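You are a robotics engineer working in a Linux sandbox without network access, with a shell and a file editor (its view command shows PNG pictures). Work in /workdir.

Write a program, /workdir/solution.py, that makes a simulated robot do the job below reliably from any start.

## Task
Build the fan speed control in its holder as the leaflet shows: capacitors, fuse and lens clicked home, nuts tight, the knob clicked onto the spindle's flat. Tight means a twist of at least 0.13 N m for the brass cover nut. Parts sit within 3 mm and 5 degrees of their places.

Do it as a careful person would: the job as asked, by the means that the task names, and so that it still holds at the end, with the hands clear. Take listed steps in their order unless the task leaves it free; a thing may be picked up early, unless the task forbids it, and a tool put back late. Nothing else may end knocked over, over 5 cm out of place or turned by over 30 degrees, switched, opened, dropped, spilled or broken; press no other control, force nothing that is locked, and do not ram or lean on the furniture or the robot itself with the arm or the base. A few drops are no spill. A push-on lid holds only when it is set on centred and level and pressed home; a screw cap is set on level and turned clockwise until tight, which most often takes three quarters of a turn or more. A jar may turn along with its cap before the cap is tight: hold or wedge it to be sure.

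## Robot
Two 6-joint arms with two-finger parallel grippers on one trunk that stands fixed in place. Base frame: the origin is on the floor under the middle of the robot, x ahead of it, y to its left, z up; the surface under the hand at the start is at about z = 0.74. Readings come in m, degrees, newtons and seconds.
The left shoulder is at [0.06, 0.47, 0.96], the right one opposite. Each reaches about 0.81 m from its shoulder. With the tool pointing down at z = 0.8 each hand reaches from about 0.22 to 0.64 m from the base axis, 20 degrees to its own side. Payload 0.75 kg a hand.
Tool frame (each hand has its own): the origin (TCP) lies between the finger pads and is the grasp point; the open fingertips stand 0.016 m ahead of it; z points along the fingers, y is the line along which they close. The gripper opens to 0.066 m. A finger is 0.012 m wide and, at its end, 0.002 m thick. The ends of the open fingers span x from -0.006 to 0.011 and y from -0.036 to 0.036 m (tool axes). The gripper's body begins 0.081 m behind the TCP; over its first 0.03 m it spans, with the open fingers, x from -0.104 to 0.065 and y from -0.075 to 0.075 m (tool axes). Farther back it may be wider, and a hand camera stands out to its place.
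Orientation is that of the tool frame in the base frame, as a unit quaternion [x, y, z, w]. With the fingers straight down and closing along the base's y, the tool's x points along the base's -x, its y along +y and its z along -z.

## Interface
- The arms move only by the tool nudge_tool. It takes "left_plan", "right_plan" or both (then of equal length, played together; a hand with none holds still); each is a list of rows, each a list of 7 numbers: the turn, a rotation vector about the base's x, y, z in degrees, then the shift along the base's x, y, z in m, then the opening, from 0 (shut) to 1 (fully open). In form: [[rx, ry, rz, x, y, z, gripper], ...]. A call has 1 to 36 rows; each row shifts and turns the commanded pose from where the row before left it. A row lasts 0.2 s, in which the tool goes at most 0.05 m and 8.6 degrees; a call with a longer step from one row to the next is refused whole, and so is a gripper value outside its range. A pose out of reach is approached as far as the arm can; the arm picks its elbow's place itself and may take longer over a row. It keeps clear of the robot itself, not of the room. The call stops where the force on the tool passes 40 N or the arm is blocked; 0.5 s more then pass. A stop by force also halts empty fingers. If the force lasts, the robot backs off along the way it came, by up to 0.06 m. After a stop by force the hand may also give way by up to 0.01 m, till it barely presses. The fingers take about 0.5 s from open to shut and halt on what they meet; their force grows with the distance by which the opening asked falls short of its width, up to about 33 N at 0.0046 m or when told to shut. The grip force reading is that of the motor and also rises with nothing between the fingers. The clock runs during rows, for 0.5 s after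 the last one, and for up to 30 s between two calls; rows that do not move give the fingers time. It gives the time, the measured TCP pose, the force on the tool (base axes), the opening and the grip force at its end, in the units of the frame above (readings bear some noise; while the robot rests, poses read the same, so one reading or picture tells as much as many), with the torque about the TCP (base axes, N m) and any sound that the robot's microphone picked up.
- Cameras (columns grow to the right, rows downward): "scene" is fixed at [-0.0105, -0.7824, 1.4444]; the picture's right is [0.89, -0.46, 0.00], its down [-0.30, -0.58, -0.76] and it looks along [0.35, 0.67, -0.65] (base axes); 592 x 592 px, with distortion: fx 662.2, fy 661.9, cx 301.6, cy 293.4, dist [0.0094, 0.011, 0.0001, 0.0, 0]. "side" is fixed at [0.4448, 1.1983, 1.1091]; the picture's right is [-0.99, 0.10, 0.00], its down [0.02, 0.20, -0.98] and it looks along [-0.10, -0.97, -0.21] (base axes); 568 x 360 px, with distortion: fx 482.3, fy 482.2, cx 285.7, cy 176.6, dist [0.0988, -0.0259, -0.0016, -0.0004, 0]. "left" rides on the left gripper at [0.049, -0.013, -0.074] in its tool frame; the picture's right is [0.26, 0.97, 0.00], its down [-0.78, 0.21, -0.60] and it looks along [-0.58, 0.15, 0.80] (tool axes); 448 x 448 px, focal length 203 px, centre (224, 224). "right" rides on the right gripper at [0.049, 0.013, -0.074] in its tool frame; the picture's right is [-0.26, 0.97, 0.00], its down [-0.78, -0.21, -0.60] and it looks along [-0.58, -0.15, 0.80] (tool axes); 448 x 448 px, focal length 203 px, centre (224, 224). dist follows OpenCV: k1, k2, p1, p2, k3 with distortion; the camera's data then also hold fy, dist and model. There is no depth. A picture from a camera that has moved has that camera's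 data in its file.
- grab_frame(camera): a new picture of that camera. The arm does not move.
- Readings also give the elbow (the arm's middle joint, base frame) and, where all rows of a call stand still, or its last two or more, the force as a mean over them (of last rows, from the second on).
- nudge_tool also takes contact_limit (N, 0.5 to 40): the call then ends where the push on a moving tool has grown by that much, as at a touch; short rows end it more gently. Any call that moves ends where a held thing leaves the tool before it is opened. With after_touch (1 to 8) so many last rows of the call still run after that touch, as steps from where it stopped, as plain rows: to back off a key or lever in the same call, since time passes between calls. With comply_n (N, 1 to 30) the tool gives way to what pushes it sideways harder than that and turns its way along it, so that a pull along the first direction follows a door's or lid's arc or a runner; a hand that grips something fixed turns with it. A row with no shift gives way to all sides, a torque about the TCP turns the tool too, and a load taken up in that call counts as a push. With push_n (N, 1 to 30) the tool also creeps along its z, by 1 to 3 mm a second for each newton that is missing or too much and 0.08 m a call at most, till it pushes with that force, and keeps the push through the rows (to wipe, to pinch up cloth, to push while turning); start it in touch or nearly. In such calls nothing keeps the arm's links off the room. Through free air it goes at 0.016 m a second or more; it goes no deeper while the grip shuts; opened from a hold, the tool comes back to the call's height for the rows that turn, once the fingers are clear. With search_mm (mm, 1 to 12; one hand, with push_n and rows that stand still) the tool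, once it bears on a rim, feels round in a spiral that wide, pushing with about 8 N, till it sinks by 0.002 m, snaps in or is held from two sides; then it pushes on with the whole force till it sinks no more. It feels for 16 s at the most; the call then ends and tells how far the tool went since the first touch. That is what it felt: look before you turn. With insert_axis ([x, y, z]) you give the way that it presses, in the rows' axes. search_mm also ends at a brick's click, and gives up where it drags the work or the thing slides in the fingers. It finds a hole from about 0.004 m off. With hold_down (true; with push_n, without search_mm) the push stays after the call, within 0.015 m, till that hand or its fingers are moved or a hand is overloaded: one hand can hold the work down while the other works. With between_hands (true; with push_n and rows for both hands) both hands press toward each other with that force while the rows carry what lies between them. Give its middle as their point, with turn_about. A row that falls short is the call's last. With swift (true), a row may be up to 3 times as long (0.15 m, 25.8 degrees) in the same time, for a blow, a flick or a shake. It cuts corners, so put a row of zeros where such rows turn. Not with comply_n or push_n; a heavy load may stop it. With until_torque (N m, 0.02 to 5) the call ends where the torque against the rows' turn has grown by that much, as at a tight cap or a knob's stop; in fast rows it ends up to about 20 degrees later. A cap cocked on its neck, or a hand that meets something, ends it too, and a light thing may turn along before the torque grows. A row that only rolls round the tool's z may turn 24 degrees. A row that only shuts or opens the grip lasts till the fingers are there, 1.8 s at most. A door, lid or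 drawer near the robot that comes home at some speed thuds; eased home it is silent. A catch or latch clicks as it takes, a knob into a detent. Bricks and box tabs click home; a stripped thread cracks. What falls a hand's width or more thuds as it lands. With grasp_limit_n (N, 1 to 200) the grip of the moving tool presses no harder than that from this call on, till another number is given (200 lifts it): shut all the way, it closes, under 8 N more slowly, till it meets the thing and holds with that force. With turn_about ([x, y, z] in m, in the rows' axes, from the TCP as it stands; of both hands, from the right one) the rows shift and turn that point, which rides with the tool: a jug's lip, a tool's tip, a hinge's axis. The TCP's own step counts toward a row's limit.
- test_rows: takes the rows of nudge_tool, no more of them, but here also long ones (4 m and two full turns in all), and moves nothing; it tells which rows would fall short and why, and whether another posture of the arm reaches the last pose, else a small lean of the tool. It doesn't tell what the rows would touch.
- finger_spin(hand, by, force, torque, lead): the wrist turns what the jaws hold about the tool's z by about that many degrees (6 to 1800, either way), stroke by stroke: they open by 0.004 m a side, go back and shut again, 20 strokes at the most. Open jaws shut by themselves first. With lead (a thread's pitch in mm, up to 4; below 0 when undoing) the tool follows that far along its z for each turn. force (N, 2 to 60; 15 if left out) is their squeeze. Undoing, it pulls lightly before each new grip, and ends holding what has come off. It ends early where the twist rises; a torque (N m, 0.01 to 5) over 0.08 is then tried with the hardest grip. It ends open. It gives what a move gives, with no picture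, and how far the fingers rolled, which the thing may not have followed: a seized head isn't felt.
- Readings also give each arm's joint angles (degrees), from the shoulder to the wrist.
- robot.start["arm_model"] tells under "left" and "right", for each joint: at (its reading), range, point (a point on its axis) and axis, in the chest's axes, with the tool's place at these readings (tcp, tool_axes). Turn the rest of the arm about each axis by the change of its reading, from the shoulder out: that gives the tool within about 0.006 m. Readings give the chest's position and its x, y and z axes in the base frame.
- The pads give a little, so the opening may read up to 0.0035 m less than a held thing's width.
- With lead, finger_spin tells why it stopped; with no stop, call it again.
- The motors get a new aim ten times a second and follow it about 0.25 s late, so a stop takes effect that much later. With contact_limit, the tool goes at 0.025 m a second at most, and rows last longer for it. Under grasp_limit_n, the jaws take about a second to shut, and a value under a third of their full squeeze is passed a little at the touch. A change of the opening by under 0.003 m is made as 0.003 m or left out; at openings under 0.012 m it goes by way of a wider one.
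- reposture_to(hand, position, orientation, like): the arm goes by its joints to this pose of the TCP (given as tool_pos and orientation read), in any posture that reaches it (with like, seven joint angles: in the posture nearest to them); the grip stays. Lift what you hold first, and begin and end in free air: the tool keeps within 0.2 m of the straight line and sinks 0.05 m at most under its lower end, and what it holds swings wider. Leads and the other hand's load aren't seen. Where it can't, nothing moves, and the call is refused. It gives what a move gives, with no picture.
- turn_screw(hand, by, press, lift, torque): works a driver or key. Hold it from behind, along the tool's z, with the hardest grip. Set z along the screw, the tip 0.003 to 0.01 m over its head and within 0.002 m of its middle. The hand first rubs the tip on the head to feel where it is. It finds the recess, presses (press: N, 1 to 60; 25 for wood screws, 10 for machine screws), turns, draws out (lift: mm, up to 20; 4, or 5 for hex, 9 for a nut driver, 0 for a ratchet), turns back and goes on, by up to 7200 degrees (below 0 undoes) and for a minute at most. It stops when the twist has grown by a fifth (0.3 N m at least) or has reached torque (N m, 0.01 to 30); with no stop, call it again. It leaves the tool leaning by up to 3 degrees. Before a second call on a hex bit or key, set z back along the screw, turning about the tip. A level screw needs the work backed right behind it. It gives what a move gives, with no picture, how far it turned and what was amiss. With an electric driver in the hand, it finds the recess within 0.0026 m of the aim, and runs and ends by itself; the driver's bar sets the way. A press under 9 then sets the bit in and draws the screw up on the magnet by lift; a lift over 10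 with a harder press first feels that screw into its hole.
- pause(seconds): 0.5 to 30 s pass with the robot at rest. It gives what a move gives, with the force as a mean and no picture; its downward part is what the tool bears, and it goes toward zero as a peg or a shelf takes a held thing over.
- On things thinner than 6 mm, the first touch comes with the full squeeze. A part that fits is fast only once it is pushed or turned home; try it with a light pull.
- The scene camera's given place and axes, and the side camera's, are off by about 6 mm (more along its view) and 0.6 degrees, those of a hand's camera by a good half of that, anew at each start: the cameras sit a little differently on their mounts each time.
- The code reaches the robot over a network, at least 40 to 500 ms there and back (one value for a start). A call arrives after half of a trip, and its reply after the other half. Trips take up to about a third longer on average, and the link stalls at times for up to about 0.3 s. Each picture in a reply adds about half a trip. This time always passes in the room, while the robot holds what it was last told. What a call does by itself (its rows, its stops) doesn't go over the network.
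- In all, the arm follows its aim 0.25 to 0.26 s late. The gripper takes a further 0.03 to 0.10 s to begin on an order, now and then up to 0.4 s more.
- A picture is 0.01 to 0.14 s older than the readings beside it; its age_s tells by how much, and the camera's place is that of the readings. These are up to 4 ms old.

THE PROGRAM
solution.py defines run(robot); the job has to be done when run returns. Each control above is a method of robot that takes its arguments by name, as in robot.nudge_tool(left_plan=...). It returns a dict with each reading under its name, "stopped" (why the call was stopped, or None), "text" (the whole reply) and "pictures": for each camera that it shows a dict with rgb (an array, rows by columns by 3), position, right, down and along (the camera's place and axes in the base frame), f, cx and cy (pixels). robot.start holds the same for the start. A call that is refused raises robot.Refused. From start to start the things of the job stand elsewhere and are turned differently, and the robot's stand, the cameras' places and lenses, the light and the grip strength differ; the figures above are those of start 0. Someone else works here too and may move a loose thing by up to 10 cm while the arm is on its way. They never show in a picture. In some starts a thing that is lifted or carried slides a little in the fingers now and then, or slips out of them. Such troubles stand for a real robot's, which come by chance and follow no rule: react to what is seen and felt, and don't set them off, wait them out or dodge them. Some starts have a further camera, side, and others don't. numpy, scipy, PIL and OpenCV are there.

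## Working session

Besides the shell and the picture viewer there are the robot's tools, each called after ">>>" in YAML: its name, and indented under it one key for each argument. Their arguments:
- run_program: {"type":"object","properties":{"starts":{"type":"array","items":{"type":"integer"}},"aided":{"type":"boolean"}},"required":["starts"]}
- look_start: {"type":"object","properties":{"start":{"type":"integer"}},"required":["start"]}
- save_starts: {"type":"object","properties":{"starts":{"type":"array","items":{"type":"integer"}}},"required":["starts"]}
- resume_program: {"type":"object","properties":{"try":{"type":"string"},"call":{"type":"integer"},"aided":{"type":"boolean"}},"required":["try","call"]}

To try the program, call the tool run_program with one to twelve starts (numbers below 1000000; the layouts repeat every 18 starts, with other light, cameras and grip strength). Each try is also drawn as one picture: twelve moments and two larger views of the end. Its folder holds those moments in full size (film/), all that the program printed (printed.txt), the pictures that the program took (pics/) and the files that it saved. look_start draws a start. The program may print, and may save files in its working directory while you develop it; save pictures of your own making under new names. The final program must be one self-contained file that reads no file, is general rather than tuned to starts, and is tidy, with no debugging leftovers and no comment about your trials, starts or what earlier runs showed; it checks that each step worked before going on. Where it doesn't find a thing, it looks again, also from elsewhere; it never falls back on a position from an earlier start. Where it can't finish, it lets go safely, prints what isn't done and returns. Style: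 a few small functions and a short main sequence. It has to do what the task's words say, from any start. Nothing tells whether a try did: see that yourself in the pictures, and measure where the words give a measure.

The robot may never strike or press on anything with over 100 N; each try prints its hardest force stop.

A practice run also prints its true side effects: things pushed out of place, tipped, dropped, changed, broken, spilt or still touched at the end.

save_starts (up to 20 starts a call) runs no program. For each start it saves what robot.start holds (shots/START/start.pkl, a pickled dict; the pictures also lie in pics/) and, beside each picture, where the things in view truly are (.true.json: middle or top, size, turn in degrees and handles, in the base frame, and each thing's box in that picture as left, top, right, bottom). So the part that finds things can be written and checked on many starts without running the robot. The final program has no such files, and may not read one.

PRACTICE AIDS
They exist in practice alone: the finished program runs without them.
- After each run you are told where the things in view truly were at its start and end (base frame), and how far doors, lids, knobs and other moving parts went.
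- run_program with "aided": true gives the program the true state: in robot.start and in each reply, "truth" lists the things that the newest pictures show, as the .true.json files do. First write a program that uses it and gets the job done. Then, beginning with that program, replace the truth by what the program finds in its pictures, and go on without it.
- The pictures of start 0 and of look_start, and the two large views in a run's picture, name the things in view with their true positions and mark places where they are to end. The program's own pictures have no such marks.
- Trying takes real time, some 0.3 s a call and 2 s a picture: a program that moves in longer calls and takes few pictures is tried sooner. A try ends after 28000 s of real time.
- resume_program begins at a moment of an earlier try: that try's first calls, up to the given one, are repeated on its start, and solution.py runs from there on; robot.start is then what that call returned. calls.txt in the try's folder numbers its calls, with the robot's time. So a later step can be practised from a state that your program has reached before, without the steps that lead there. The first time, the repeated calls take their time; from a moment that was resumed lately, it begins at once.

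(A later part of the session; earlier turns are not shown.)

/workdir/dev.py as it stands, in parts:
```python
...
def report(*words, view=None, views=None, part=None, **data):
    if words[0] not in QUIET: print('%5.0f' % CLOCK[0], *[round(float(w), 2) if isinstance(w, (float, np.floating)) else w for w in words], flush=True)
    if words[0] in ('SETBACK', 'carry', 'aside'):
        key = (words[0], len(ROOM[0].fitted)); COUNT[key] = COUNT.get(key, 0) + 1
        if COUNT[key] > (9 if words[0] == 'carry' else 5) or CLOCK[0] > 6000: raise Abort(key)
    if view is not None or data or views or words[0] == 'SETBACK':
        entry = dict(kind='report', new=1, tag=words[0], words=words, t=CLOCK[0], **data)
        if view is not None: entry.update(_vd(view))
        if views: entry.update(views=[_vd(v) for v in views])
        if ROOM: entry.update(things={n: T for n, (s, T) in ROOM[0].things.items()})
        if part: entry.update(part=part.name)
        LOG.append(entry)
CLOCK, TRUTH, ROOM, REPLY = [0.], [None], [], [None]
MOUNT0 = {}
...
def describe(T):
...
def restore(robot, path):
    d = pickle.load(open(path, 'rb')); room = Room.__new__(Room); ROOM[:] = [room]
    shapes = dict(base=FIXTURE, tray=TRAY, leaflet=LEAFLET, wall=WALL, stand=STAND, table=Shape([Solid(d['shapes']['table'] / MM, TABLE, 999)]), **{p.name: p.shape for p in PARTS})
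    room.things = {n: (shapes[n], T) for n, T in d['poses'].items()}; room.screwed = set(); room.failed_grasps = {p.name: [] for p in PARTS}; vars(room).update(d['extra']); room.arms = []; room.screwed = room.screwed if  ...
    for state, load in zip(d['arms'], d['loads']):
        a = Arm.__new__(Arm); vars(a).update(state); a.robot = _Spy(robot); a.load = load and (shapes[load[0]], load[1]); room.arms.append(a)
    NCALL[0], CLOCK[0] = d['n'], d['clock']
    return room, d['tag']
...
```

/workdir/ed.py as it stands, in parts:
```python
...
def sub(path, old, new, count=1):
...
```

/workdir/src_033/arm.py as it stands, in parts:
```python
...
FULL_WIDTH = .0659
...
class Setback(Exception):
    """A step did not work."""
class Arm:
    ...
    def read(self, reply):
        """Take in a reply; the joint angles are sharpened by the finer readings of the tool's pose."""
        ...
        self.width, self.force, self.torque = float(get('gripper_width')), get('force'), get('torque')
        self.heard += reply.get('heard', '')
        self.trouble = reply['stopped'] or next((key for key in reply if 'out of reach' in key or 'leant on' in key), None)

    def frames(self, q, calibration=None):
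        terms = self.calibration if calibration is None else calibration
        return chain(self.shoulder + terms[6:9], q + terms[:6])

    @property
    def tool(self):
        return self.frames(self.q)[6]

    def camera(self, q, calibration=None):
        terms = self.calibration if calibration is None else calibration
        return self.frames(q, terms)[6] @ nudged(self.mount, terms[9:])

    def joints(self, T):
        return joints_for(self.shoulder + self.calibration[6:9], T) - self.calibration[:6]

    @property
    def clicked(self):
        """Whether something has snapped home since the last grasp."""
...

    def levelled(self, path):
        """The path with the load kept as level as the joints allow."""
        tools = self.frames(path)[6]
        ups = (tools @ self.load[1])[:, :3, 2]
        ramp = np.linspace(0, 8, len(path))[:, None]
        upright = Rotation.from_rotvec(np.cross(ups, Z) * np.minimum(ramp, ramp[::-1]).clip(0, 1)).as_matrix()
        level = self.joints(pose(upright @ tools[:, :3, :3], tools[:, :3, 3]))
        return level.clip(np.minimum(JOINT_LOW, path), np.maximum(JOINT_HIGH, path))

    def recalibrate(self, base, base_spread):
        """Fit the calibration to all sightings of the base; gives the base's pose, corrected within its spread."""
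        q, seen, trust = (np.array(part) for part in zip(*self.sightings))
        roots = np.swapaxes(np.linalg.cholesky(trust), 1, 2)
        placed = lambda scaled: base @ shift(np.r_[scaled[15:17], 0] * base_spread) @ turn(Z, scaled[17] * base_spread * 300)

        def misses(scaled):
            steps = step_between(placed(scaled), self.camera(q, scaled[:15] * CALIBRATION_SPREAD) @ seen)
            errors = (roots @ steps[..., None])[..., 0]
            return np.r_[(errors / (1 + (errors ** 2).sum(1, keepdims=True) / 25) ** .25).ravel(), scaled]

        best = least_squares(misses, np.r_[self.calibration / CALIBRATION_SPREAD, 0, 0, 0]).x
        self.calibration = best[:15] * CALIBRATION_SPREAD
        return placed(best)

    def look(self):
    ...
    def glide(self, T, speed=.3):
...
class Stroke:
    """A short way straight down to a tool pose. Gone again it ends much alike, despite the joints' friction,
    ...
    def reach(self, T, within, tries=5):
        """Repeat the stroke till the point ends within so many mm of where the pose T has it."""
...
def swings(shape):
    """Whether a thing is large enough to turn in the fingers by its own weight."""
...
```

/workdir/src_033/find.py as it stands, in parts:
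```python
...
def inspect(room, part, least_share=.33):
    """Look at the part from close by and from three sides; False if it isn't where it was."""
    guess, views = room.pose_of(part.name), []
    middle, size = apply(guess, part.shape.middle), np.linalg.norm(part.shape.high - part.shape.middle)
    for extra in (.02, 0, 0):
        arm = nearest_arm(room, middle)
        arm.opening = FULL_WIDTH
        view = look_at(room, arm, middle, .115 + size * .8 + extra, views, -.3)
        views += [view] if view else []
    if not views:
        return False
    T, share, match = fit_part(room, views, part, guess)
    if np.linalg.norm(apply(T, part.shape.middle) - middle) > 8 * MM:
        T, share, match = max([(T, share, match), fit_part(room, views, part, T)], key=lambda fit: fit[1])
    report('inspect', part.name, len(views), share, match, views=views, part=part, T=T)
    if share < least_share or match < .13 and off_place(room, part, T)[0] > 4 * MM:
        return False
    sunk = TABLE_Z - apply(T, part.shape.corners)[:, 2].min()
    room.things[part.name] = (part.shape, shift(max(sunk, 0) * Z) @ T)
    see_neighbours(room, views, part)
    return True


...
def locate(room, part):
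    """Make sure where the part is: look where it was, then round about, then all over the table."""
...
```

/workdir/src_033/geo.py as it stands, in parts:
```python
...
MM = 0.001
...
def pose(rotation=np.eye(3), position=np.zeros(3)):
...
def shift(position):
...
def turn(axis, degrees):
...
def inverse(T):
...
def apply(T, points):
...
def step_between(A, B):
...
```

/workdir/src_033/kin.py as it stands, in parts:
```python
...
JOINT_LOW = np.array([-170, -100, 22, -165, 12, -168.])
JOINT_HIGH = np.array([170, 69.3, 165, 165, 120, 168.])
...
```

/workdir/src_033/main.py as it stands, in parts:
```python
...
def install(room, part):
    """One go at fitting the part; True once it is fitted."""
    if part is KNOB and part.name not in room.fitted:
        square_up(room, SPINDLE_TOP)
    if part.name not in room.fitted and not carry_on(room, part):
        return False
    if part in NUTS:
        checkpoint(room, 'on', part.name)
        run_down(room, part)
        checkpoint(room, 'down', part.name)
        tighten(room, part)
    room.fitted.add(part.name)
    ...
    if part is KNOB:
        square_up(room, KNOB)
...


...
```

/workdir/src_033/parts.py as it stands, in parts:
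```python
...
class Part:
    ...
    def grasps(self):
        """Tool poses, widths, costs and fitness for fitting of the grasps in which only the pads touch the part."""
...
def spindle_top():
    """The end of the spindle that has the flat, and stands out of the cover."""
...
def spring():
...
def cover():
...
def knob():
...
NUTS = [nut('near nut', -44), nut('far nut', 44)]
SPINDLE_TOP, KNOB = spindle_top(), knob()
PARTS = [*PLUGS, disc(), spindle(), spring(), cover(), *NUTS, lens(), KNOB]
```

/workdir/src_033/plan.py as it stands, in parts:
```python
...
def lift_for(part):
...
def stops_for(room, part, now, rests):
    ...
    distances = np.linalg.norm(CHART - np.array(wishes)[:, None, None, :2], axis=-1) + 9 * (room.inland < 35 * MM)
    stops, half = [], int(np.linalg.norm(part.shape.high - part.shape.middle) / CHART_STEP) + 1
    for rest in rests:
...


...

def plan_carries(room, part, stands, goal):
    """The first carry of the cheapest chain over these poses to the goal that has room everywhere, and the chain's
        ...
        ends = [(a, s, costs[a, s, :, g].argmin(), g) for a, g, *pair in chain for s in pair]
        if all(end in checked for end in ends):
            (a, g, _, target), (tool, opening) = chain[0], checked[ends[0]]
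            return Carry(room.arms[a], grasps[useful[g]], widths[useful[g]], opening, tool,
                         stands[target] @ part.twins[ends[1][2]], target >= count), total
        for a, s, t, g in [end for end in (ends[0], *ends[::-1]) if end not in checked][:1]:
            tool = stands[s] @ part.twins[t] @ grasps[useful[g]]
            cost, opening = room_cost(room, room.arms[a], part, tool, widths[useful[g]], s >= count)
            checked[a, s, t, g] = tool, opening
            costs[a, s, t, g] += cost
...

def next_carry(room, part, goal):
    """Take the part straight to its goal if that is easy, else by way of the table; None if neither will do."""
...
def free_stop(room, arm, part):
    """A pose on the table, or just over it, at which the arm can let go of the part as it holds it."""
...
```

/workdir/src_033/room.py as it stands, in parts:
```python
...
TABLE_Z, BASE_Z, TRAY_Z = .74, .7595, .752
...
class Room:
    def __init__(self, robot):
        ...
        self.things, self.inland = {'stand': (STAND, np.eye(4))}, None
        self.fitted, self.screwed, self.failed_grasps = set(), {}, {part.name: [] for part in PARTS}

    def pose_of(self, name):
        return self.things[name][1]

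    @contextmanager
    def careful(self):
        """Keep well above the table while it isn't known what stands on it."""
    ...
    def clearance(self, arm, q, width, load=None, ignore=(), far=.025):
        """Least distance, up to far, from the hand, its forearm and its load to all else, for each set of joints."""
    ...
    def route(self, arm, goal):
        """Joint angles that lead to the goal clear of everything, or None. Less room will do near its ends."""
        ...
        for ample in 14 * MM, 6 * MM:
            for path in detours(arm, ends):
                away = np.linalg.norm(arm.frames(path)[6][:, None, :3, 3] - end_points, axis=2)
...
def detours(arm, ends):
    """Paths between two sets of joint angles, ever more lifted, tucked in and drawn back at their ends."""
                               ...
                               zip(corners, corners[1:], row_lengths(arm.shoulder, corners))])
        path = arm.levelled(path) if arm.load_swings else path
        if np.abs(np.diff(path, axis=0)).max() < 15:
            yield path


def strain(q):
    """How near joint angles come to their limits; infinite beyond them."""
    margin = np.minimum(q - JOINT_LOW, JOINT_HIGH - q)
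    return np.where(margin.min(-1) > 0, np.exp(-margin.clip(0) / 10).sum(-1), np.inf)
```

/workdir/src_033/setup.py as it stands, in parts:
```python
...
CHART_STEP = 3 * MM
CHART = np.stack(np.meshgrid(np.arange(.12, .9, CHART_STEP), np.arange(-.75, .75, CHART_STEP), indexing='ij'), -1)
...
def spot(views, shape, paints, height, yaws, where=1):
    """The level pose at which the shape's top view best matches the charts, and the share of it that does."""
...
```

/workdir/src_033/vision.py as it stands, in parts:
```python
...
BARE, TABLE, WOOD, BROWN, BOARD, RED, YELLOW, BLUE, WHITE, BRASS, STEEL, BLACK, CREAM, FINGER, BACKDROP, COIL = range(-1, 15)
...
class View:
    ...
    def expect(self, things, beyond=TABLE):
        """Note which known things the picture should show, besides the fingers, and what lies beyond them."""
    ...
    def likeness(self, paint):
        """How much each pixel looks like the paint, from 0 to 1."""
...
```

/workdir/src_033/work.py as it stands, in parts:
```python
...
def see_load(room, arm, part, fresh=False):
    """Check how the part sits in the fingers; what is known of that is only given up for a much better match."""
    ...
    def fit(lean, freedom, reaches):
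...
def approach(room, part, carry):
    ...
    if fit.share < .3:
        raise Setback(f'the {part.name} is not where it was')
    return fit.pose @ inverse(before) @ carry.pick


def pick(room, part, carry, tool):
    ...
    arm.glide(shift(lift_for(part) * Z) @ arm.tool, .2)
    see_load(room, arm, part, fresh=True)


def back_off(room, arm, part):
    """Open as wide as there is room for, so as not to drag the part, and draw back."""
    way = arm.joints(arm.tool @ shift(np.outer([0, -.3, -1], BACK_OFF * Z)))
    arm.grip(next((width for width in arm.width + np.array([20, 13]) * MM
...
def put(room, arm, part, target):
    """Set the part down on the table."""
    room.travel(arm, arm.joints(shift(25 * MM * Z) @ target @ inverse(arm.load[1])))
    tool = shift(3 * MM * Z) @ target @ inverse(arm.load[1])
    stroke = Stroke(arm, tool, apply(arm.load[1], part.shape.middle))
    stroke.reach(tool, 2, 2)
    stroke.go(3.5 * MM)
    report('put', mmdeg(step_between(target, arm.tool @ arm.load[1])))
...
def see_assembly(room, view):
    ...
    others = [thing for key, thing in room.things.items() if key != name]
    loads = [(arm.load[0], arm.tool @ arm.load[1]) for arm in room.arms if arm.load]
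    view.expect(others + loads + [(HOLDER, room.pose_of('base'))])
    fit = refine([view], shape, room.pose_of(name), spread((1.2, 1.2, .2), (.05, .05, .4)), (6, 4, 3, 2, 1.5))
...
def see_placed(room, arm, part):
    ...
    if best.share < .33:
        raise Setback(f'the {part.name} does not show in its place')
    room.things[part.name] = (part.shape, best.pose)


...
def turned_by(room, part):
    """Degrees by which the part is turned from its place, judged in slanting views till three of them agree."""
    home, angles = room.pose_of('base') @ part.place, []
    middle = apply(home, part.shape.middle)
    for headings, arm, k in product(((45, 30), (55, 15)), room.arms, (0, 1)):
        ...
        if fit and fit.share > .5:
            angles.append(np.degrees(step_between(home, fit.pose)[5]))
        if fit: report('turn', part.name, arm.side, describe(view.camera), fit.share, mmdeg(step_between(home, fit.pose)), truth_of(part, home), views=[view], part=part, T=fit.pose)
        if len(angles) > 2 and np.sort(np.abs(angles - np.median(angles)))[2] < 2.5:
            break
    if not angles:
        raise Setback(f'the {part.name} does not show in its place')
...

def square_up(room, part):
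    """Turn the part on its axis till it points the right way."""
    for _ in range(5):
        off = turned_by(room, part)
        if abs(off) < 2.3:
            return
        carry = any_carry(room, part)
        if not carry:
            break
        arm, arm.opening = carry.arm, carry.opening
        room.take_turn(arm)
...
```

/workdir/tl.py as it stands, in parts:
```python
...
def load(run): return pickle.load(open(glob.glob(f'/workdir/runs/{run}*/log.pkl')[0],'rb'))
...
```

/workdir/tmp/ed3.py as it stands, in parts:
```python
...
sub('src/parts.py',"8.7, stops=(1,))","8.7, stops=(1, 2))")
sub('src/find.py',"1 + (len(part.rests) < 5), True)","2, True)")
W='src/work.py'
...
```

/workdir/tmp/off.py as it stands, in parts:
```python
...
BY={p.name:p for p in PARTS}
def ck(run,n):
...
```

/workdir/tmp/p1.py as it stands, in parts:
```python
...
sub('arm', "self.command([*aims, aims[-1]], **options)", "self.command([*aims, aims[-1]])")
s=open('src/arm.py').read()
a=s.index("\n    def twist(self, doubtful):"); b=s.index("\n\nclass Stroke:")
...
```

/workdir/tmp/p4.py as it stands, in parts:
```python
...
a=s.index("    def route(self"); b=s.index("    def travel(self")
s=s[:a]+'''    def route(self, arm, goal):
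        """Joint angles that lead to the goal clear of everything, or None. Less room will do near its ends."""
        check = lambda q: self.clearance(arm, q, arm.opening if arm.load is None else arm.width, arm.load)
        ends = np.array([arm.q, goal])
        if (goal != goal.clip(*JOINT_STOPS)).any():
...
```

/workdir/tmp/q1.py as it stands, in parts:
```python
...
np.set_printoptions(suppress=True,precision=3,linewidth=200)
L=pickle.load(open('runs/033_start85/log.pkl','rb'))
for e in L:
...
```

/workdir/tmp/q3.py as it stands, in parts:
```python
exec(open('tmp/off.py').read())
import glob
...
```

```bash
cd /workdir && cat > tmp/q5.py <<'EOF'
exec(open('tmp/off.py').read())
def report(*a,**k): pass
np.set_printoptions(suppress=True,precision=3,linewidth=200)
room=ck('033_start85',583); p=BY['cover']
L=pickle.load(open('runs/033_start85/log.pkl','rb'))
e=[e for e in L if e['kind']=='report' and e['tag']=='inspect' and e['part']=='cover'][0]
room.things['cover']=(p.shape,e['T'])
c=next_carry(room,p,room.pose_of('base')@p.place); a=c.arm
print(describe(c.pick),describe(c.target@c.grasp),c.target[:3,3])
a.q=a.joints(shift(lift_for(p)*Z)@c.pick); a.load=(p.shape,inverse(c.grasp)); a.width=c.width; del room.things['cover']
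path=room.route(a,a.joints(shift(.025*Z)@c.target@c.grasp))
T=a.frames(path)[6]@a.load[1]
for q,t,g in list(zip(path,T,room.clearance(a,path,a.width,a.load)))[::5]: print(q.round(0),t[:3,3],'tilt %.1f gap %.0f'%(np.degrees(np.arccos(min(t[2,2],1))),g*1e3))
L=pickle.load(open('runs/032_start67/log.pkl','rb'))
for e in L:
    if 1412<e['t']<1440 and e['kind']=='move': print(round(e['t']), e['h'], e['T'][:3,3], e['T'][:3,2], e['F'], round(e['w']*1e3,1), e['q'].round(0))
EOF
./py tmp/q5.py; ./w 032_start67 1435 1500 | head
```

```text
h-111 t23 top h-0 t23 top [0.432 0.033 0.74 ]
[-13.  35.  86. -25.  67. -68.] [0.518 0.27  0.775] tilt 0.3 gap 25
[-13.  31.  83. -24.  70. -70.] [0.531 0.267 0.826] tilt 3.5 gap 25
[-15.  35.  74. -22.  80. -64.] [0.527 0.249 0.832] tilt 2.0 gap 25
[-18.  41.  63. -19.  90. -55.] [0.518 0.227 0.829] tilt 0.2 gap 25
[-21.  47.  54. -17.  97. -45.] [0.509 0.207 0.827] tilt 0.5 gap 25
[-24.  52.  43. -13. 105. -35.] [0.499 0.189 0.825] tilt 0.7 gap 25
[-27.  59.  30.  -9. 113. -24.] [0.488 0.173 0.824] tilt 1.1 gap 25
[-30.  68.  22.  -5. 120. -11.] [0.451 0.174 0.78 ] tilt 6.0 gap 20
[-34.  69.  22.   0. 120.   3.] [0.434 0.169 0.779] tilt 5.7 gap 25
[-37.  69.  22.   6. 120.  17.] [0.42  0.167 0.78 ] tilt 6.5 gap 25
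[-41.  69.  22.  11. 120.  31.] [0.408 0.166 0.784] tilt 8.4 gap 25
[-44.  69.  22.  15. 118.  45.] [0.405 0.16  0.785] tilt 8.8 gap 25
[-47.  69.  22.  18. 114.  58.] [0.406 0.15  0.786] tilt 9.1 gap 17
[-50.  68.  22.  21. 110.  71.] [0.411 0.137 0.787] tilt 9.4 gap 20
[-52.  68.  22.  22. 106.  83.] [0.416 0.121 0.788] tilt 9.7 gap 15
[-54.  63.  22.  22.  97.  93.] [0.442 0.073 0.831] tilt 0.3 gap 25
[-56.  57.  32.  22.  88. 103.] [0.442 0.056 0.834] tilt 0.1 gap 24
[-57.  54.  38.  20.  81. 114.] [0.44  0.036 0.837] tilt 0.1 gap 25
[-58.  50.  48.  20.  70. 118.] [0.439 0.023 0.82 ] tilt 2.2 gap 25
[-58.  52.  54.  21.  65. 116.] [0.433 0.031 0.774] tilt 0.7 gap 17
1413 left [0.488 0.293 0.795] [-0.133 -0.362 -0.923] [-1.5  1.1  5. ] 53.4 [-13.  39.  87. -26.  62. -66.]
1415 left [0.487 0.294 0.83 ] [-0.133 -0.358 -0.924] [ 0.6 -0.8 -6.1] 53.4 [-13.  35.  86. -25.  66. -68.]
1424 left [0.472 0.195 0.834] [-0.399  0.254 -0.881] [-7.6  4.2 -1.3] 53.4 [-33.  70.  20.  -1. 121.   2.]
1432 left [0.45  0.077 0.847] [ 0.171  0.392 -0.904] [ 2.6 -3.4 -2.3] 53.4 [-52.  69.  18.  23. 107.  87.]
1435 left [0.455 0.029 0.889] [ 0.328  0.182 -0.927] [-1.6  1.2 -0.8] 0.0 [-55.  60.  27.  22.  93.  99.]
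1436 left [0.456 0.03  0.886] [ 0.329  0.186 -0.926] [ 6.1 -8.1 -0.5] 10.0 [-55.  60.  28.  22.  92.  99.]
1439 left [0.428 0.039 0.913] [ 0.465 -0.025 -0.885] [ 6.1 -9.5 -1.4] 66.0 [-57.  36.  69.  25.  63. 115.]
 1435 STOPPED stopped in row 12 (left hand): the held thing left the tool; the commanded pose is now the measured one
 1435 SETBACK the left arm met with trouble: stopped in row 12 (left hand): the held thing left the tool; the commanded pose is now the measured one
 1435 CK 497 setback
 1449 inspect cover 3 0.49 0.37
 1449 off cover 163.66 -9.81 20.04
 1449 carry cover right 53.6 h18 t54 top h1 t45 top True
 1468 approach cover 0.59 [-0.61 3.35 -0.62 -0.06 0.03 -0.47]
 1488 gripped 53.4 53.6
 1490 load cover 1 [0.34 0.65 0.68] [-0.74 1.36 0.98 -1.16 -0. -1.76]
 1498 load cover 0 [0.62 0.62 0.67] [-0. 0. 0. -0. -0. -0.]
```

```bash
cd /workdir && cat > tmp/e42.py <<'EOF'
from ed import sub
import re
# level ways for the cover
s=open('src/arm.py').read()
a=s.index('    def levelled(self, path):'); b=s.index('    def recalibrate(')
open('src/arm.py','w').write(s[:a]+s[b:])
sub('room', """        path = arm.levelled(path) if arm.load_swings else path
        if np.abs(np.diff(path, axis=0)).max() < 15:
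            yield path
""", """        yield path


def level_ways(arm, ends, held):
    \"\"\"Paths on which a load rises, turns about the vertical while it goes across, and sinks; the lowest first.\"\"\"
    start, goal = arm.frames(ends)[6] @ held
    between = goal[:3, :3] @ start[:3, :3].T
    yaw = np.degrees(np.arctan2(between[1, 0] - between[0, 1], between[0, 0] + between[1, 1]))
    across, raised = (np.interp(np.arange(116), [0, 8, 107, 115], shares) for shares in ([0, 0, 1, 1], [0, 1, 1, 0]))
    leans = Rotation.from_rotvec(np.outer(across, step_between(turn(Z, yaw) @ start, goal)[3:])).as_matrix()
    line = start[:3, 3] + np.outer(across, goal[:3, 3] - start[:3, 3])
    low, high = np.minimum(JOINT_LOW, ends.min(0) - 1), np.maximum(JOINT_HIGH, ends.max(0) + 1)
    for rise, bulge, angle, turned in product((0, .03, .055, .09), (0, -.04, .04), (yaw, yaw - np.copysign(360, yaw)),
                                              (across, 2 * across, 2 * across - 1)):
        aside = np.outer(raised * (line[:, 2].max() + rise - line[:, 2]), Z) + np.outer(bulge * np.sin(np.pi * across), X)
        rotations = leans @ turn(Z, angle * turned.clip(0, 1))[:, :3, :3] @ start[:3, :3]
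        path = arm.joints(pose(rotations, line + aside) @ inverse(held))
        if (path == path.clip(low, high)).all() and np.abs(np.diff(path, axis=0)).max() < 15:
            yield path
""")
sub('room', "            for path in detours(arm, ends):", "            for path in level_ways(arm, ends, arm.load[1]) if arm.load_swings else detours(arm, ends):")
sub('plan', """        if all(end in checked for end in ends):
""", """        if all(end in checked for end in ends):
            tilting = [last for first, last in zip(ends[::2], ends[1::2]) if swings(part.shape) and not stays_level(
                room.arms[first[0]], part, checked[first][0], checked[last][0], grasps[useful[first[3]]])]
            if tilting:
                a, s, t, g = tilting[0]
                costs[a, s, t, g] = least[a, s, g] = np.inf
                continue
""")
sub('plan', """def plan_carries(""", """def stays_level(arm, part, pick, target, grasp):
    \"\"\"Whether the arm can take the part from one tool pose to the other without tilting it.\"\"\"
    ends = arm.joints(shift(lift_for(part) * Z) @ np.array([pick, target]))
    return next(level_ways(arm, ends, inverse(grasp)), None) is not None


def plan_carries(""")

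# the cover may have been moved
sub('parts', "SPINDLE_TOP, KNOB = spindle_top(), knob()", "COVER, SPINDLE_TOP, KNOB = cover(), spindle_top(), knob()")
sub('parts', "spring(), cover(), *NUTS", "spring(), COVER, *NUTS")
sub('room', """        self.fitted, self.screwed, self.failed_grasps = set(), {}, {part.name: [] for part in PARTS}
""", """        self.fitted, self.screwed, self.failed_grasps = set(), {}, {part.name: [] for part in PARTS}
        self.taken_spots, self.false_alarms, self.spindle_turn = [], 0, 0
""")
sub('room', """    @contextmanager
    def careful""", """    @property
    def loads(self):
        return [(arm.load[0], arm.tool @ arm.load[1]) for arm in self.arms if arm.load]

    @contextmanager
    def careful""")
sub('work', """    loads = [(arm.load[0], arm.tool @ arm.load[1]) for arm in room.arms if arm.load]
    view.expect(others + loads + [""", """    view.expect(others + room.loads + [""")
sub('find', "        arm.opening = FULL_WIDTH\n        view = look_at", "        arm.opening = 0 if arm.load else FULL_WIDTH\n        view = look_at")
open('src/find.py','a').write('''

def cover_strays(room, arm, view=None):
    """Whether the loose cover, which is large enough to run into, shows elsewhere than it is thought to be."""
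    if 'cover' in room.fitted or 'cover' not in room.things or room.false_alarms > 1:
        return False
    view = view or arm.look()
    view.expect([*room.things.values(), *room.loads], BACKDROP)
    table, cream = (view.likeness(paint)[1::4, 1::4] > .5 for paint in (TABLE, CREAM))
    wrong = (view.expected == TABLE) & cream | (view.expected == CREAM) & table
    return cv2.erode(np.uint8(wrong), np.ones((5, 5)), borderValue=0).sum() > 10


def look_out(room, arm, view=None):
    if cover_strays(room, arm, view):
        raise Setback('the cover is not where it was')


def follow_cover(room, arm):
    """Rise well above where the cover may be, and find it anew."""
    before = room.pose_of('cover')
    arm.glide(shift(max(TABLE_Z + .1 - arm.tool[2, 3], 0) * Z) @ arm.tool, .3)
    locate(room, COVER)
    room.false_alarms += np.linalg.norm(step_between(before, room.pose_of('cover')) * [1, 1, 1, .1, .1, .1]) < 8 * MM
''')
sub('work', """        raise Setback(f'the {part.name} is not where it was')
    return fit.pose""", """        raise Setback(f'the {part.name} is not where it was')
    look_out(room, arm, views[0])
    return fit.pose""")
sub('work', """    see_load(room, arm, part, fresh=True)""", """    look_out(room, arm, see_load(room, arm, part, fresh=True))""")
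sub('work', """    tool = shift(3 * MM * Z) @ target @ inverse(arm.load[1])
    stroke = Stroke(arm, tool, apply(arm.load[1], part.shape.middle))
    stroke.reach(tool, 2, 2)
""", """    look_out(room, arm)
    tool = shift(3 * MM * Z) @ target @ inverse(arm.load[1])
    try:
        stroke = Stroke(arm, tool, apply(arm.load[1], part.shape.middle))
        stroke.reach(tool, 2, 2)
    except Setback:
        room.taken_spots.append(apply(target, part.shape.middle))
        raise
""")
sub('work', """            raise
    if part:
        put(room""", """            raise
    if arm.tool[2, 3] < .95 and cover_strays(room, arm):
        follow_cover(room, arm)
    if part:
        put(room""")
sub('plan', """    stops, half = []""", """    for spot in room.taken_spots:
        distances += 9 * (np.linalg.norm(CHART - spot[:2], axis=-1) < 45 * MM)
    stops, half = []""")

# knob and spindle share their difference
sub('work', """    home, angles = room.pose_of('base') @ part.place, []
""", """    home, angles, shares = room.pose_of('base') @ part.place, [], []
""")
sub('work', """            angles.append(np.degrees(step_between(home, fit.pose)[5]))
""", """            angles.append(np.degrees(step_between(home, fit.pose)[5]))
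            shares.append(fit.share)
""")
sub('work', """[2] < 2.5:
            break
""", """[2] < 2.5:
            return np.median(angles)
""")
sub('work', """does not show in its place')
    return np.median(angles)
""", """does not show in its place')
    return angles[np.argmax(shares)]
""")
sub('work', '''def square_up(room, part):
    """Turn the part on its axis till it points the right way."""
    for _ in range(5):
        off = turned_by(room, part)
        if abs(off) < 2.3:
            return
''', '''def square_up(room, part):
    """Turn the part on its axis till it points the right way; gives the degrees that are left.
    The knob has some play on the spindle, so the two share the angle between them."""
    angle = turned_by(room, part)
    aim = np.clip(angle - room.spindle_turn, -4, 4) / 2 if part is KNOB else 0
    for _ in range(6):
        off = angle - aim
        if abs(off) < 2.3 - abs(aim) / 3:
            return angle
''')
sub('work', """        back_off(room, arm, part)
    raise Setback(f'the {part.name} does not point""", """        back_off(room, arm, part)
        angle = turned_by(room, part)
    raise Setback(f'the {part.name} does not point""")
sub('main', "        square_up(room, SPINDLE_TOP)", "        room.spindle_turn = square_up(room, SPINDLE_TOP)")
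sub('dev.py', "room.screwed = set();", "room.screwed = set(); room.taken_spots, room.false_alarms, room.spindle_turn = [], 0, 0;")
EOF
./py tmp/e42.py && ./mk dev.py && cat > tmp/t4.py <<'EOF'
import sys
args=sys.argv[1:]; sys.argv=sys.argv[:1]
exec(open('tmp/t3.py').read())
def info(room,a,T):
    q=a.joints(T); path=room.route(a,q); a.q=q
    if path is None: return ' NOROUTE'
    P=(a.frames(path)[6]@a.load[1])[:,:3,3]; ij=np.int32((P[:,:2]-CHART[0,0])/CHART_STEP)
    return ' h%.0f in%.0f q2>%.0f q4>%.0f dq%.0f'%(1e3*(P[:,2].max()-.74),1e3*room.inland[ij[:,0],ij[:,1]].min(),path[:,2].min(),path[:,4].min(),np.abs(np.diff(path,axis=0)).max())
for arg in args:
    n=[l.split()[2] for l in open(f'runs/{arg}/printed.txt') if 'CK' in l and 'done spring' in l][0]
    room=ck(arg,n); p=COVER; B=room.pose_of('base'); t=time.time(); out=[]
    for n in range(5):
        c=next_carry(room,p,B@p.place)
        if c is None: out.append('FAIL'); break
        a=c.arm; a.q=a.joints(shift(lift_for(p)*Z)@c.pick); a.load=(p.shape,inverse(c.grasp)); a.width=c.width; del room.things[p.name]
        r=info(room,a,shift((p.entry+.0245 if c.last else .025)*Z)@c.target@c.grasp)
        if c.last:
            try: free_stop(room,a,p)
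            except Setback: r+=' nostop'
        a.load=None; room.things[p.name]=(p.shape,c.target)
        out.append(f'{a.side[0]} [{describe(c.pick)}]>[{describe(c.target@c.grasp)}]'+r)
        if c.last: break
    print(arg[4:],'%.0fs'%(time.time()-t),' | '.join(out),flush=True)
EOF
cd runs; A=$(ls -d 033_start* | grep -v 89); B=$(ls -d 032_start*); cd ..; (timeout 280 ./py tmp/t4.py $A > tmp/o1 2>&1 &) ; timeout 280 ./py tmp/t4.py $B > tmp/o2 2>&1; sleep 5; cat tmp/o1 tmp/o2
```

```text
2293 solution.py
start72 3s l [h79 t38 top]>[h-30 t38 top] h98 in153 q2>48 q4>50 dq2
start73 3s l [h-12 t53 top]>[h-10 t53 top] h98 in169 q2>56 q4>12 dq5
start75 2s r [h37 t37 top]>[h0 t38 top] h98 in123 q2>48 q4>41 dq1
start76 1s l [h55 t38 top]>[h0 t38 top] h98 in165 q2>56 q4>60 dq1
start79 2s l [h11 t0 low]>[h-0 t0 top] h35 in27 q2>52 q4>63 dq1 | r [h10 t45 top]>[h10 t45 top] h98 in36 q2>53 q4>44 dq1
start80 2s l [h-1 t0 low]>[h-0 t0 top] h36 in36 q2>68 q4>53 dq1 | r [h-0 t7 top]>[h-0 t7 top] h98 in36 q2>61 q4>64 dq1
start81 2s l [h-59 t22 top]>[h75 t22 top] h34 in57 q2>28 q4>61 dq2 | l [h-105 t38 top]>[h0 t38 top] NOROUTE
start82 2s l [h-15 t0 top]>[h30 t0 top] h34 in63 q2>60 q4>72 dq0 | r [h30 t38 top]>[h-0 t38 top] h98 in63 q2>59 q4>39 dq1
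start85 2s l [h-111 t23 top]>[h-0 t23 top] h35 in33 q2>31 q4>47 dq5 | r [h-0 t38 top]>[h1 t38 top] h98 in42 q2>54 q4>53 dq1
start97 2s l [h-105 t0 low]>[h-0 t0 top] h36 in27 q2>51 q4>63 dq3 | r [h10 t45 top]>[h10 t45 top] h98 in36 q2>53 q4>44 dq1
start99 2s l [h-60 t22 top]>[h75 t22 top] h34 in57 q2>28 q4>60 dq2 | l [h-105 t38 top]>[h0 t38 top] NOROUTE
start55 5s l [h-12 t53 top]>[h-10 t53 top] h98 in171 q2>57 q4>13 dq5
start56 3s l [h-3 t45 top]>[h1 t45 top] h98 in171 q2>51 q4>22 dq4
start59 2s l [h-112 t0 low]>[h-45 t0 low] h35 in36 q2>72 q4>55 dq1 | r [h-45 t0 low]>[h-1 t0 low] h98 in36 q2>57 q4>71 dq1
start60 2s l [h-53 t0 low]>[h-15 t0 low] h35 in36 q2>58 q4>67 dq1 | r [h-15 t7 top]>[h1 t7 top] h98 in33 q2>63 q4>70 dq1
start61 2s l [h-84 t0 low]>[h-0 t0 top] h35 in27 q2>51 q4>63 dq1 | r [h10 t45 top]>[h10 t45 top] h98 in36 q2>53 q4>44 dq1
start65 3s l [h-43 t0 low]>[h-0 t0 top] h37 in39 q2>65 q4>64 dq1 | r [h-0 t23 top]>[h-0 t23 top] h98 in39 q2>46 q4>62 dq1
start66 3s l [h-6 t23 top]>[h-0 t23 top] h36 in36 q2>63 q4>42 dq1 | r [h-0 t23 top]>[h-0 t23 top] h98 in36 q2>47 q4>64 dq1
start67 2s l [h-112 t23 top]>[h-0 t23 top] h35 in33 q2>33 q4>47 dq5 | r [h-0 t38 top]>[h1 t38 top] h98 in42 q2>53 q4>53 dq1
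start68 2s l [h-79 t0 low]>[h-0 t0 top] h36 in36 q2>55 q4>62 dq1 | r [h-0 t23 top]>[h-1 t23 top] h98 in36 q2>64 q4>54 dq1
start69 1s l [h-51 t38 top]>[h-29 t38 top] h98 in96 q2>54 q4>19 dq9
start70 2s l [h-87 t0 low]>[h-0 t0 top] h36 in42 q2>71 q4>59 dq2 | r [h-0 t23 top]>[h0 t23 top] h98 in42 q2>41 q4>63 dq1
start71 3s l [h169 t8 top]>[h-0 t7 top] h35 in36 q2>39 q4>73 dq1 | r [h-0 t23 top]>[h-1 t23 top] h98 in36 q2>54 q4>58 dq1
```

```bash
cd /workdir; ls; wc -l src/*.py; cat tmp/t4.py
```

```text
__pycache__
ba0.py
bb.py
d2.py
dev.py
ds.py
dv.py
ed.py
fb.py
fb2.py
kc.py
kin0.py
mk
mkfinal.py
order
ov.py
pics
py
runs
shots
sim.py
solution.py
specs.py
src
src_016
src_017
src_018
src_019
src_028
src_031
src_032
src_033
start0
tl.py
tmp
w
x_arm.py
x_base.py
x_flat.py
x_knob.py
x_nut.py
   252 src/arm.py
   305 src/find.py
    71 src/geo.py
    57 src/kin.py
    93 src/main.py
    56 src/models.py
   157 src/parts.py
   187 src/plan.py
   136 src/room.py
   153 src/setup.py
   114 src/solid.py
   177 src/vision.py
   422 src/work.py
  2180 total
import sys
args=sys.argv[1:]; sys.argv=sys.argv[:1]
exec(open('tmp/t3.py').read())
def info(room,a,T):
    q=a.joints(T); path=room.route(a,q); a.q=q
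    if path is None: return ' NOROUTE'
    P=(a.frames(path)[6]@a.load[1])[:,:3,3]; ij=np.int32((P[:,:2]-CHART[0,0])/CHART_STEP)
    return ' h%.0f in%.0f q2>%.0f q4>%.0f dq%.0f'%(1e3*(P[:,2].max()-.74),1e3*room.inland[ij[:,0],ij[:,1]].min(),path[:,2].min(),path[:,4].min(),np.abs(np.diff(path,axis=0)).max())
for arg in args:
    n=[l.split()[2] for l in open(f'runs/{arg}/printed.txt') if 'CK' in l and 'done spring' in l][0]
    room=ck(arg,n); p=COVER; B=room.pose_of('base'); t=time.time(); out=[]
    for n in range(5):
        c=next_carry(room,p,B@p.place)
        if c is None: out.append('FAIL'); break
        a=c.arm; a.q=a.joints(shift(lift_for(p)*Z)@c.pick); a.load=(p.shape,inverse(c.grasp)); a.width=c.width; del room.things[p.name]
        r=info(room,a,shift((p.entry+.0245 if c.last else .025)*Z)@c.target@c.grasp)
        if c.last:
            try: free_stop(room,a,p)
            except Setback: r+=' nostop'
        a.load=None; room.things[p.name]=(p.shape,c.target)
        out.append(f'{a.side[0]} [{describe(c.pick)}]>[{describe(c.target@c.grasp)}]'+r)
        if c.last: break
    print(arg[4:],'%.0fs'%(time.time()-t),' | '.join(out),flush=True)
```

```bash
cd /workdir; cat src/room.py
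```

```text
# ---------------------------------------------------------------- what stands where, and ways round it

TABLE_Z, BASE_Z, TRAY_Z = .74, .7595, .752
FINGER_SKINS = [np.r_[Shape(finger.solids[:1]).skin(3.5), Shape(finger.solids[1:]).skin(8)] for finger in FINGERS]
BODY_SKIN = HAND_BODY.skin(13)
UNEXPLORED = Shape([block((0, 1000), (-1000, 1000), (0, 75), TABLE, 500)])
WALL = Shape([block((121, 300), (-900, 900), (0, 900), BACKDROP, 500)])


class Room:
    def __init__(self, robot):
        self.arms = [Arm(robot, 'right'), Arm(robot, 'left')]
        self.things, self.inland = {'stand': (STAND, np.eye(4))}, None
        self.fitted, self.screwed, self.failed_grasps = set(), {}, {part.name: [] for part in PARTS}
        self.taken_spots, self.false_alarms, self.spindle_turn = [], 0, 0

    def pose_of(self, name):
        return self.things[name][1]

    @property
    def loads(self):
        return [(arm.load[0], arm.tool @ arm.load[1]) for arm in self.arms if arm.load]

    @contextmanager
    def careful(self):
        """Keep well above the table while it isn't known what stands on it."""
        self.things['unexplored'] = (UNEXPLORED, shift(TABLE_Z * Z))
        try:
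            yield
        finally:
            del self.things['unexplored']

    @contextmanager
    def trying(self, part, grasp):
        """Remember the grasp if what is done with it fails."""
        try:
            yield
        except Setback:
            self.failed_grasps[part.name].append(grasp)
            raise

    def prepare(self, views, *left_out):
        """Tell the views which things they should show, except those left out."""
        for view in views:
            things = [thing for name, thing in self.things.items() if name not in left_out + ('unexplored',)]
            view.expect(things, BACKDROP if 'table' in self.things else TABLE)
        return views

    def clearance(self, arm, q, width, load=None, ignore=(), far=.025):
        """Least distance, up to far, from the hand, its forearm and its load to all else, for each set of joints."""
        frames = arm.frames(np.atleast_2d(q))
        skins = [skin + side * width / 2 * Y for skin, side in zip(FINGER_SKINS, (-1, 1))] + [BODY_SKIN]
        local = np.concatenate(skins + ([apply(load[1], load[0].skin_points)] if load else []))
        forearm = apply(frames[2], np.outer([.15, .2, .25, .3], Z))
        points = np.concatenate([apply(frames[6], local), forearm], 1).reshape(-1, 3)
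        slack = np.tile(np.r_[np.interp(-local[:, 2], [.02, .08], [0, 3 * MM]), [.035] * 4], len(forearm))
        distance, floor = np.minimum(points[:, 2] - TABLE_Z - slack, far), points[:, 2] - slack - far
        for name, (shape, T) in self.things.items():
            if name not in ignore and name != 'table':
                corners = apply(T, shape.corners)
                near = np.flatnonzero(floor < corners[:, 2].max())
                for k, (low, high) in enumerate(zip(corners.min(0)[:2], corners.max(0))):
                    near = near[np.abs(points[near, k] - (low + high) / 2) < (high - low) / 2 + slack[near] + far]
                gaps = shape.distance(apply(inverse(T), points[near]), slack[near] + far) - slack[near]
                distance[near] = np.minimum(distance[near], gaps)
        return distance.reshape(len(forearm), -1).min(1)

    def route(self, arm, goal):
        """Joint angles that lead to the goal clear of everything, or None. Less room will do near its ends."""
        check = lambda q: self.clearance(arm, q, arm.opening if arm.load is None else arm.width, arm.load)
        ends = np.array([arm.q, goal])
        if (goal != goal.clip(*JOINT_STOPS)).any():
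            return None
        end_room, end_points = check(ends), arm.frames(ends)[6][:, :3, 3]
        for ample in 14 * MM, 6 * MM:
            for path in level_ways(arm, ends, arm.load[1]) if arm.load_swings else detours(arm, ends):
                away = np.linalg.norm(arm.frames(path)[6][:, None, :3, 3] - end_points, axis=2)
                needed = np.minimum((end_room - 2 * MM + .2 * away).min(1), ample)
                if (check(path[::4]) >= needed[::4]).all() and (check(path) >= needed).all():
                    return path
        return None

    def travel(self, arm, goal):
        path = self.route(arm, goal)
        if path is None:
            raise Setback(f'no free way for the {arm.side} arm')
        arm.follow(path, 1. if arm.load is None else .45 if arm.load_swings else .7)

    def park(self, arm):
        self.travel(arm, arm.joints(hand_pose([.26, .42 * arm.sign, 1.02], -15 * arm.sign)))

    def take_turn(self, arm):
        """Clear the other arm out of the way."""
        other = self.arms[arm is self.arms[0]]
        if other.tool[1, 3] * other.sign < .38 or other.tool[2, 3] < .98:
            self.park(other)


def detours(arm, ends):
    """Paths between two sets of joint angles, ever more lifted, tucked in and drawn back at their ends."""
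    pairs = lambda *values: sorted(product(values, repeat=2), key=sum)
    for back, tuck, lift in product(pairs(0, .06), (0, .5, 1), pairs(0, 7, 15, 28, 45)):
        drawn = arm.joints(shift(np.outer(back, .6 * Z - X)) @ arm.frames(ends)[6]).clip(*JOINT_STOPS)
        drawn = np.where(np.abs(drawn - ends).max(1, keepdims=True) < 60, drawn, ends)
        vias = drawn - np.outer(lift, np.eye(6)[1])
        vias[:, 1:3] += tuck * ([-15, 115] - vias[:, 1:3])
        corners = np.array([ends[0], drawn[0], *vias, drawn[1], ends[1]])
        path = np.concatenate([np.linspace(a, b, int(n * 4) + 2)[1:] for a, b, n in
                               zip(corners, corners[1:], row_lengths(arm.shoulder, corners))])
        yield path


def level_ways(arm, ends, held):
    """Paths on which a load rises, turns about the vertical while it goes across, and sinks; the lowest first."""
    start, goal = arm.frames(ends)[6] @ held
    between = goal[:3, :3] @ start[:3, :3].T
    yaw = np.degrees(np.arctan2(between[1, 0] - between[0, 1], between[0, 0] + between[1, 1]))
    across, raised = (np.interp(np.arange(116), [0, 8, 107, 115], shares) for shares in ([0, 0, 1, 1], [0, 1, 1, 0]))
    leans = Rotation.from_rotvec(np.outer(across, step_between(turn(Z, yaw) @ start, goal)[3:])).as_matrix()
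    line = start[:3, 3] + np.outer(across, goal[:3, 3] - start[:3, 3])
    low, high = np.minimum(JOINT_LOW, ends.min(0) - 1), np.maximum(JOINT_HIGH, ends.max(0) + 1)
    for rise, bulge, angle, turned in product((0, .03, .055, .09), (0, -.04, .04), (yaw, yaw - np.copysign(360, yaw)),
                                              (across, 2 * across, 2 * across - 1)):
        aside = np.outer(raised * (line[:, 2].max() + rise - line[:, 2]), Z) + np.outer(bulge * np.sin(np.pi * across), X)
        rotations = leans @ turn(Z, angle * turned.clip(0, 1))[:, :3, :3] @ start[:3, :3]
        path = arm.joints(pose(rotations, line + aside) @ inverse(held))
        if (path == path.clip(low, high)).all() and np.abs(np.diff(path, axis=0)).max() < 15:
            yield path


def strain(q):
    """How near joint angles come to their limits; infinite beyond them."""
    margin = np.minimum(q - JOINT_LOW, JOINT_HIGH - q)
    return np.where(margin.min(-1) > 0, np.exp(-margin.clip(0) / 10).sum(-1), np.inf)
```

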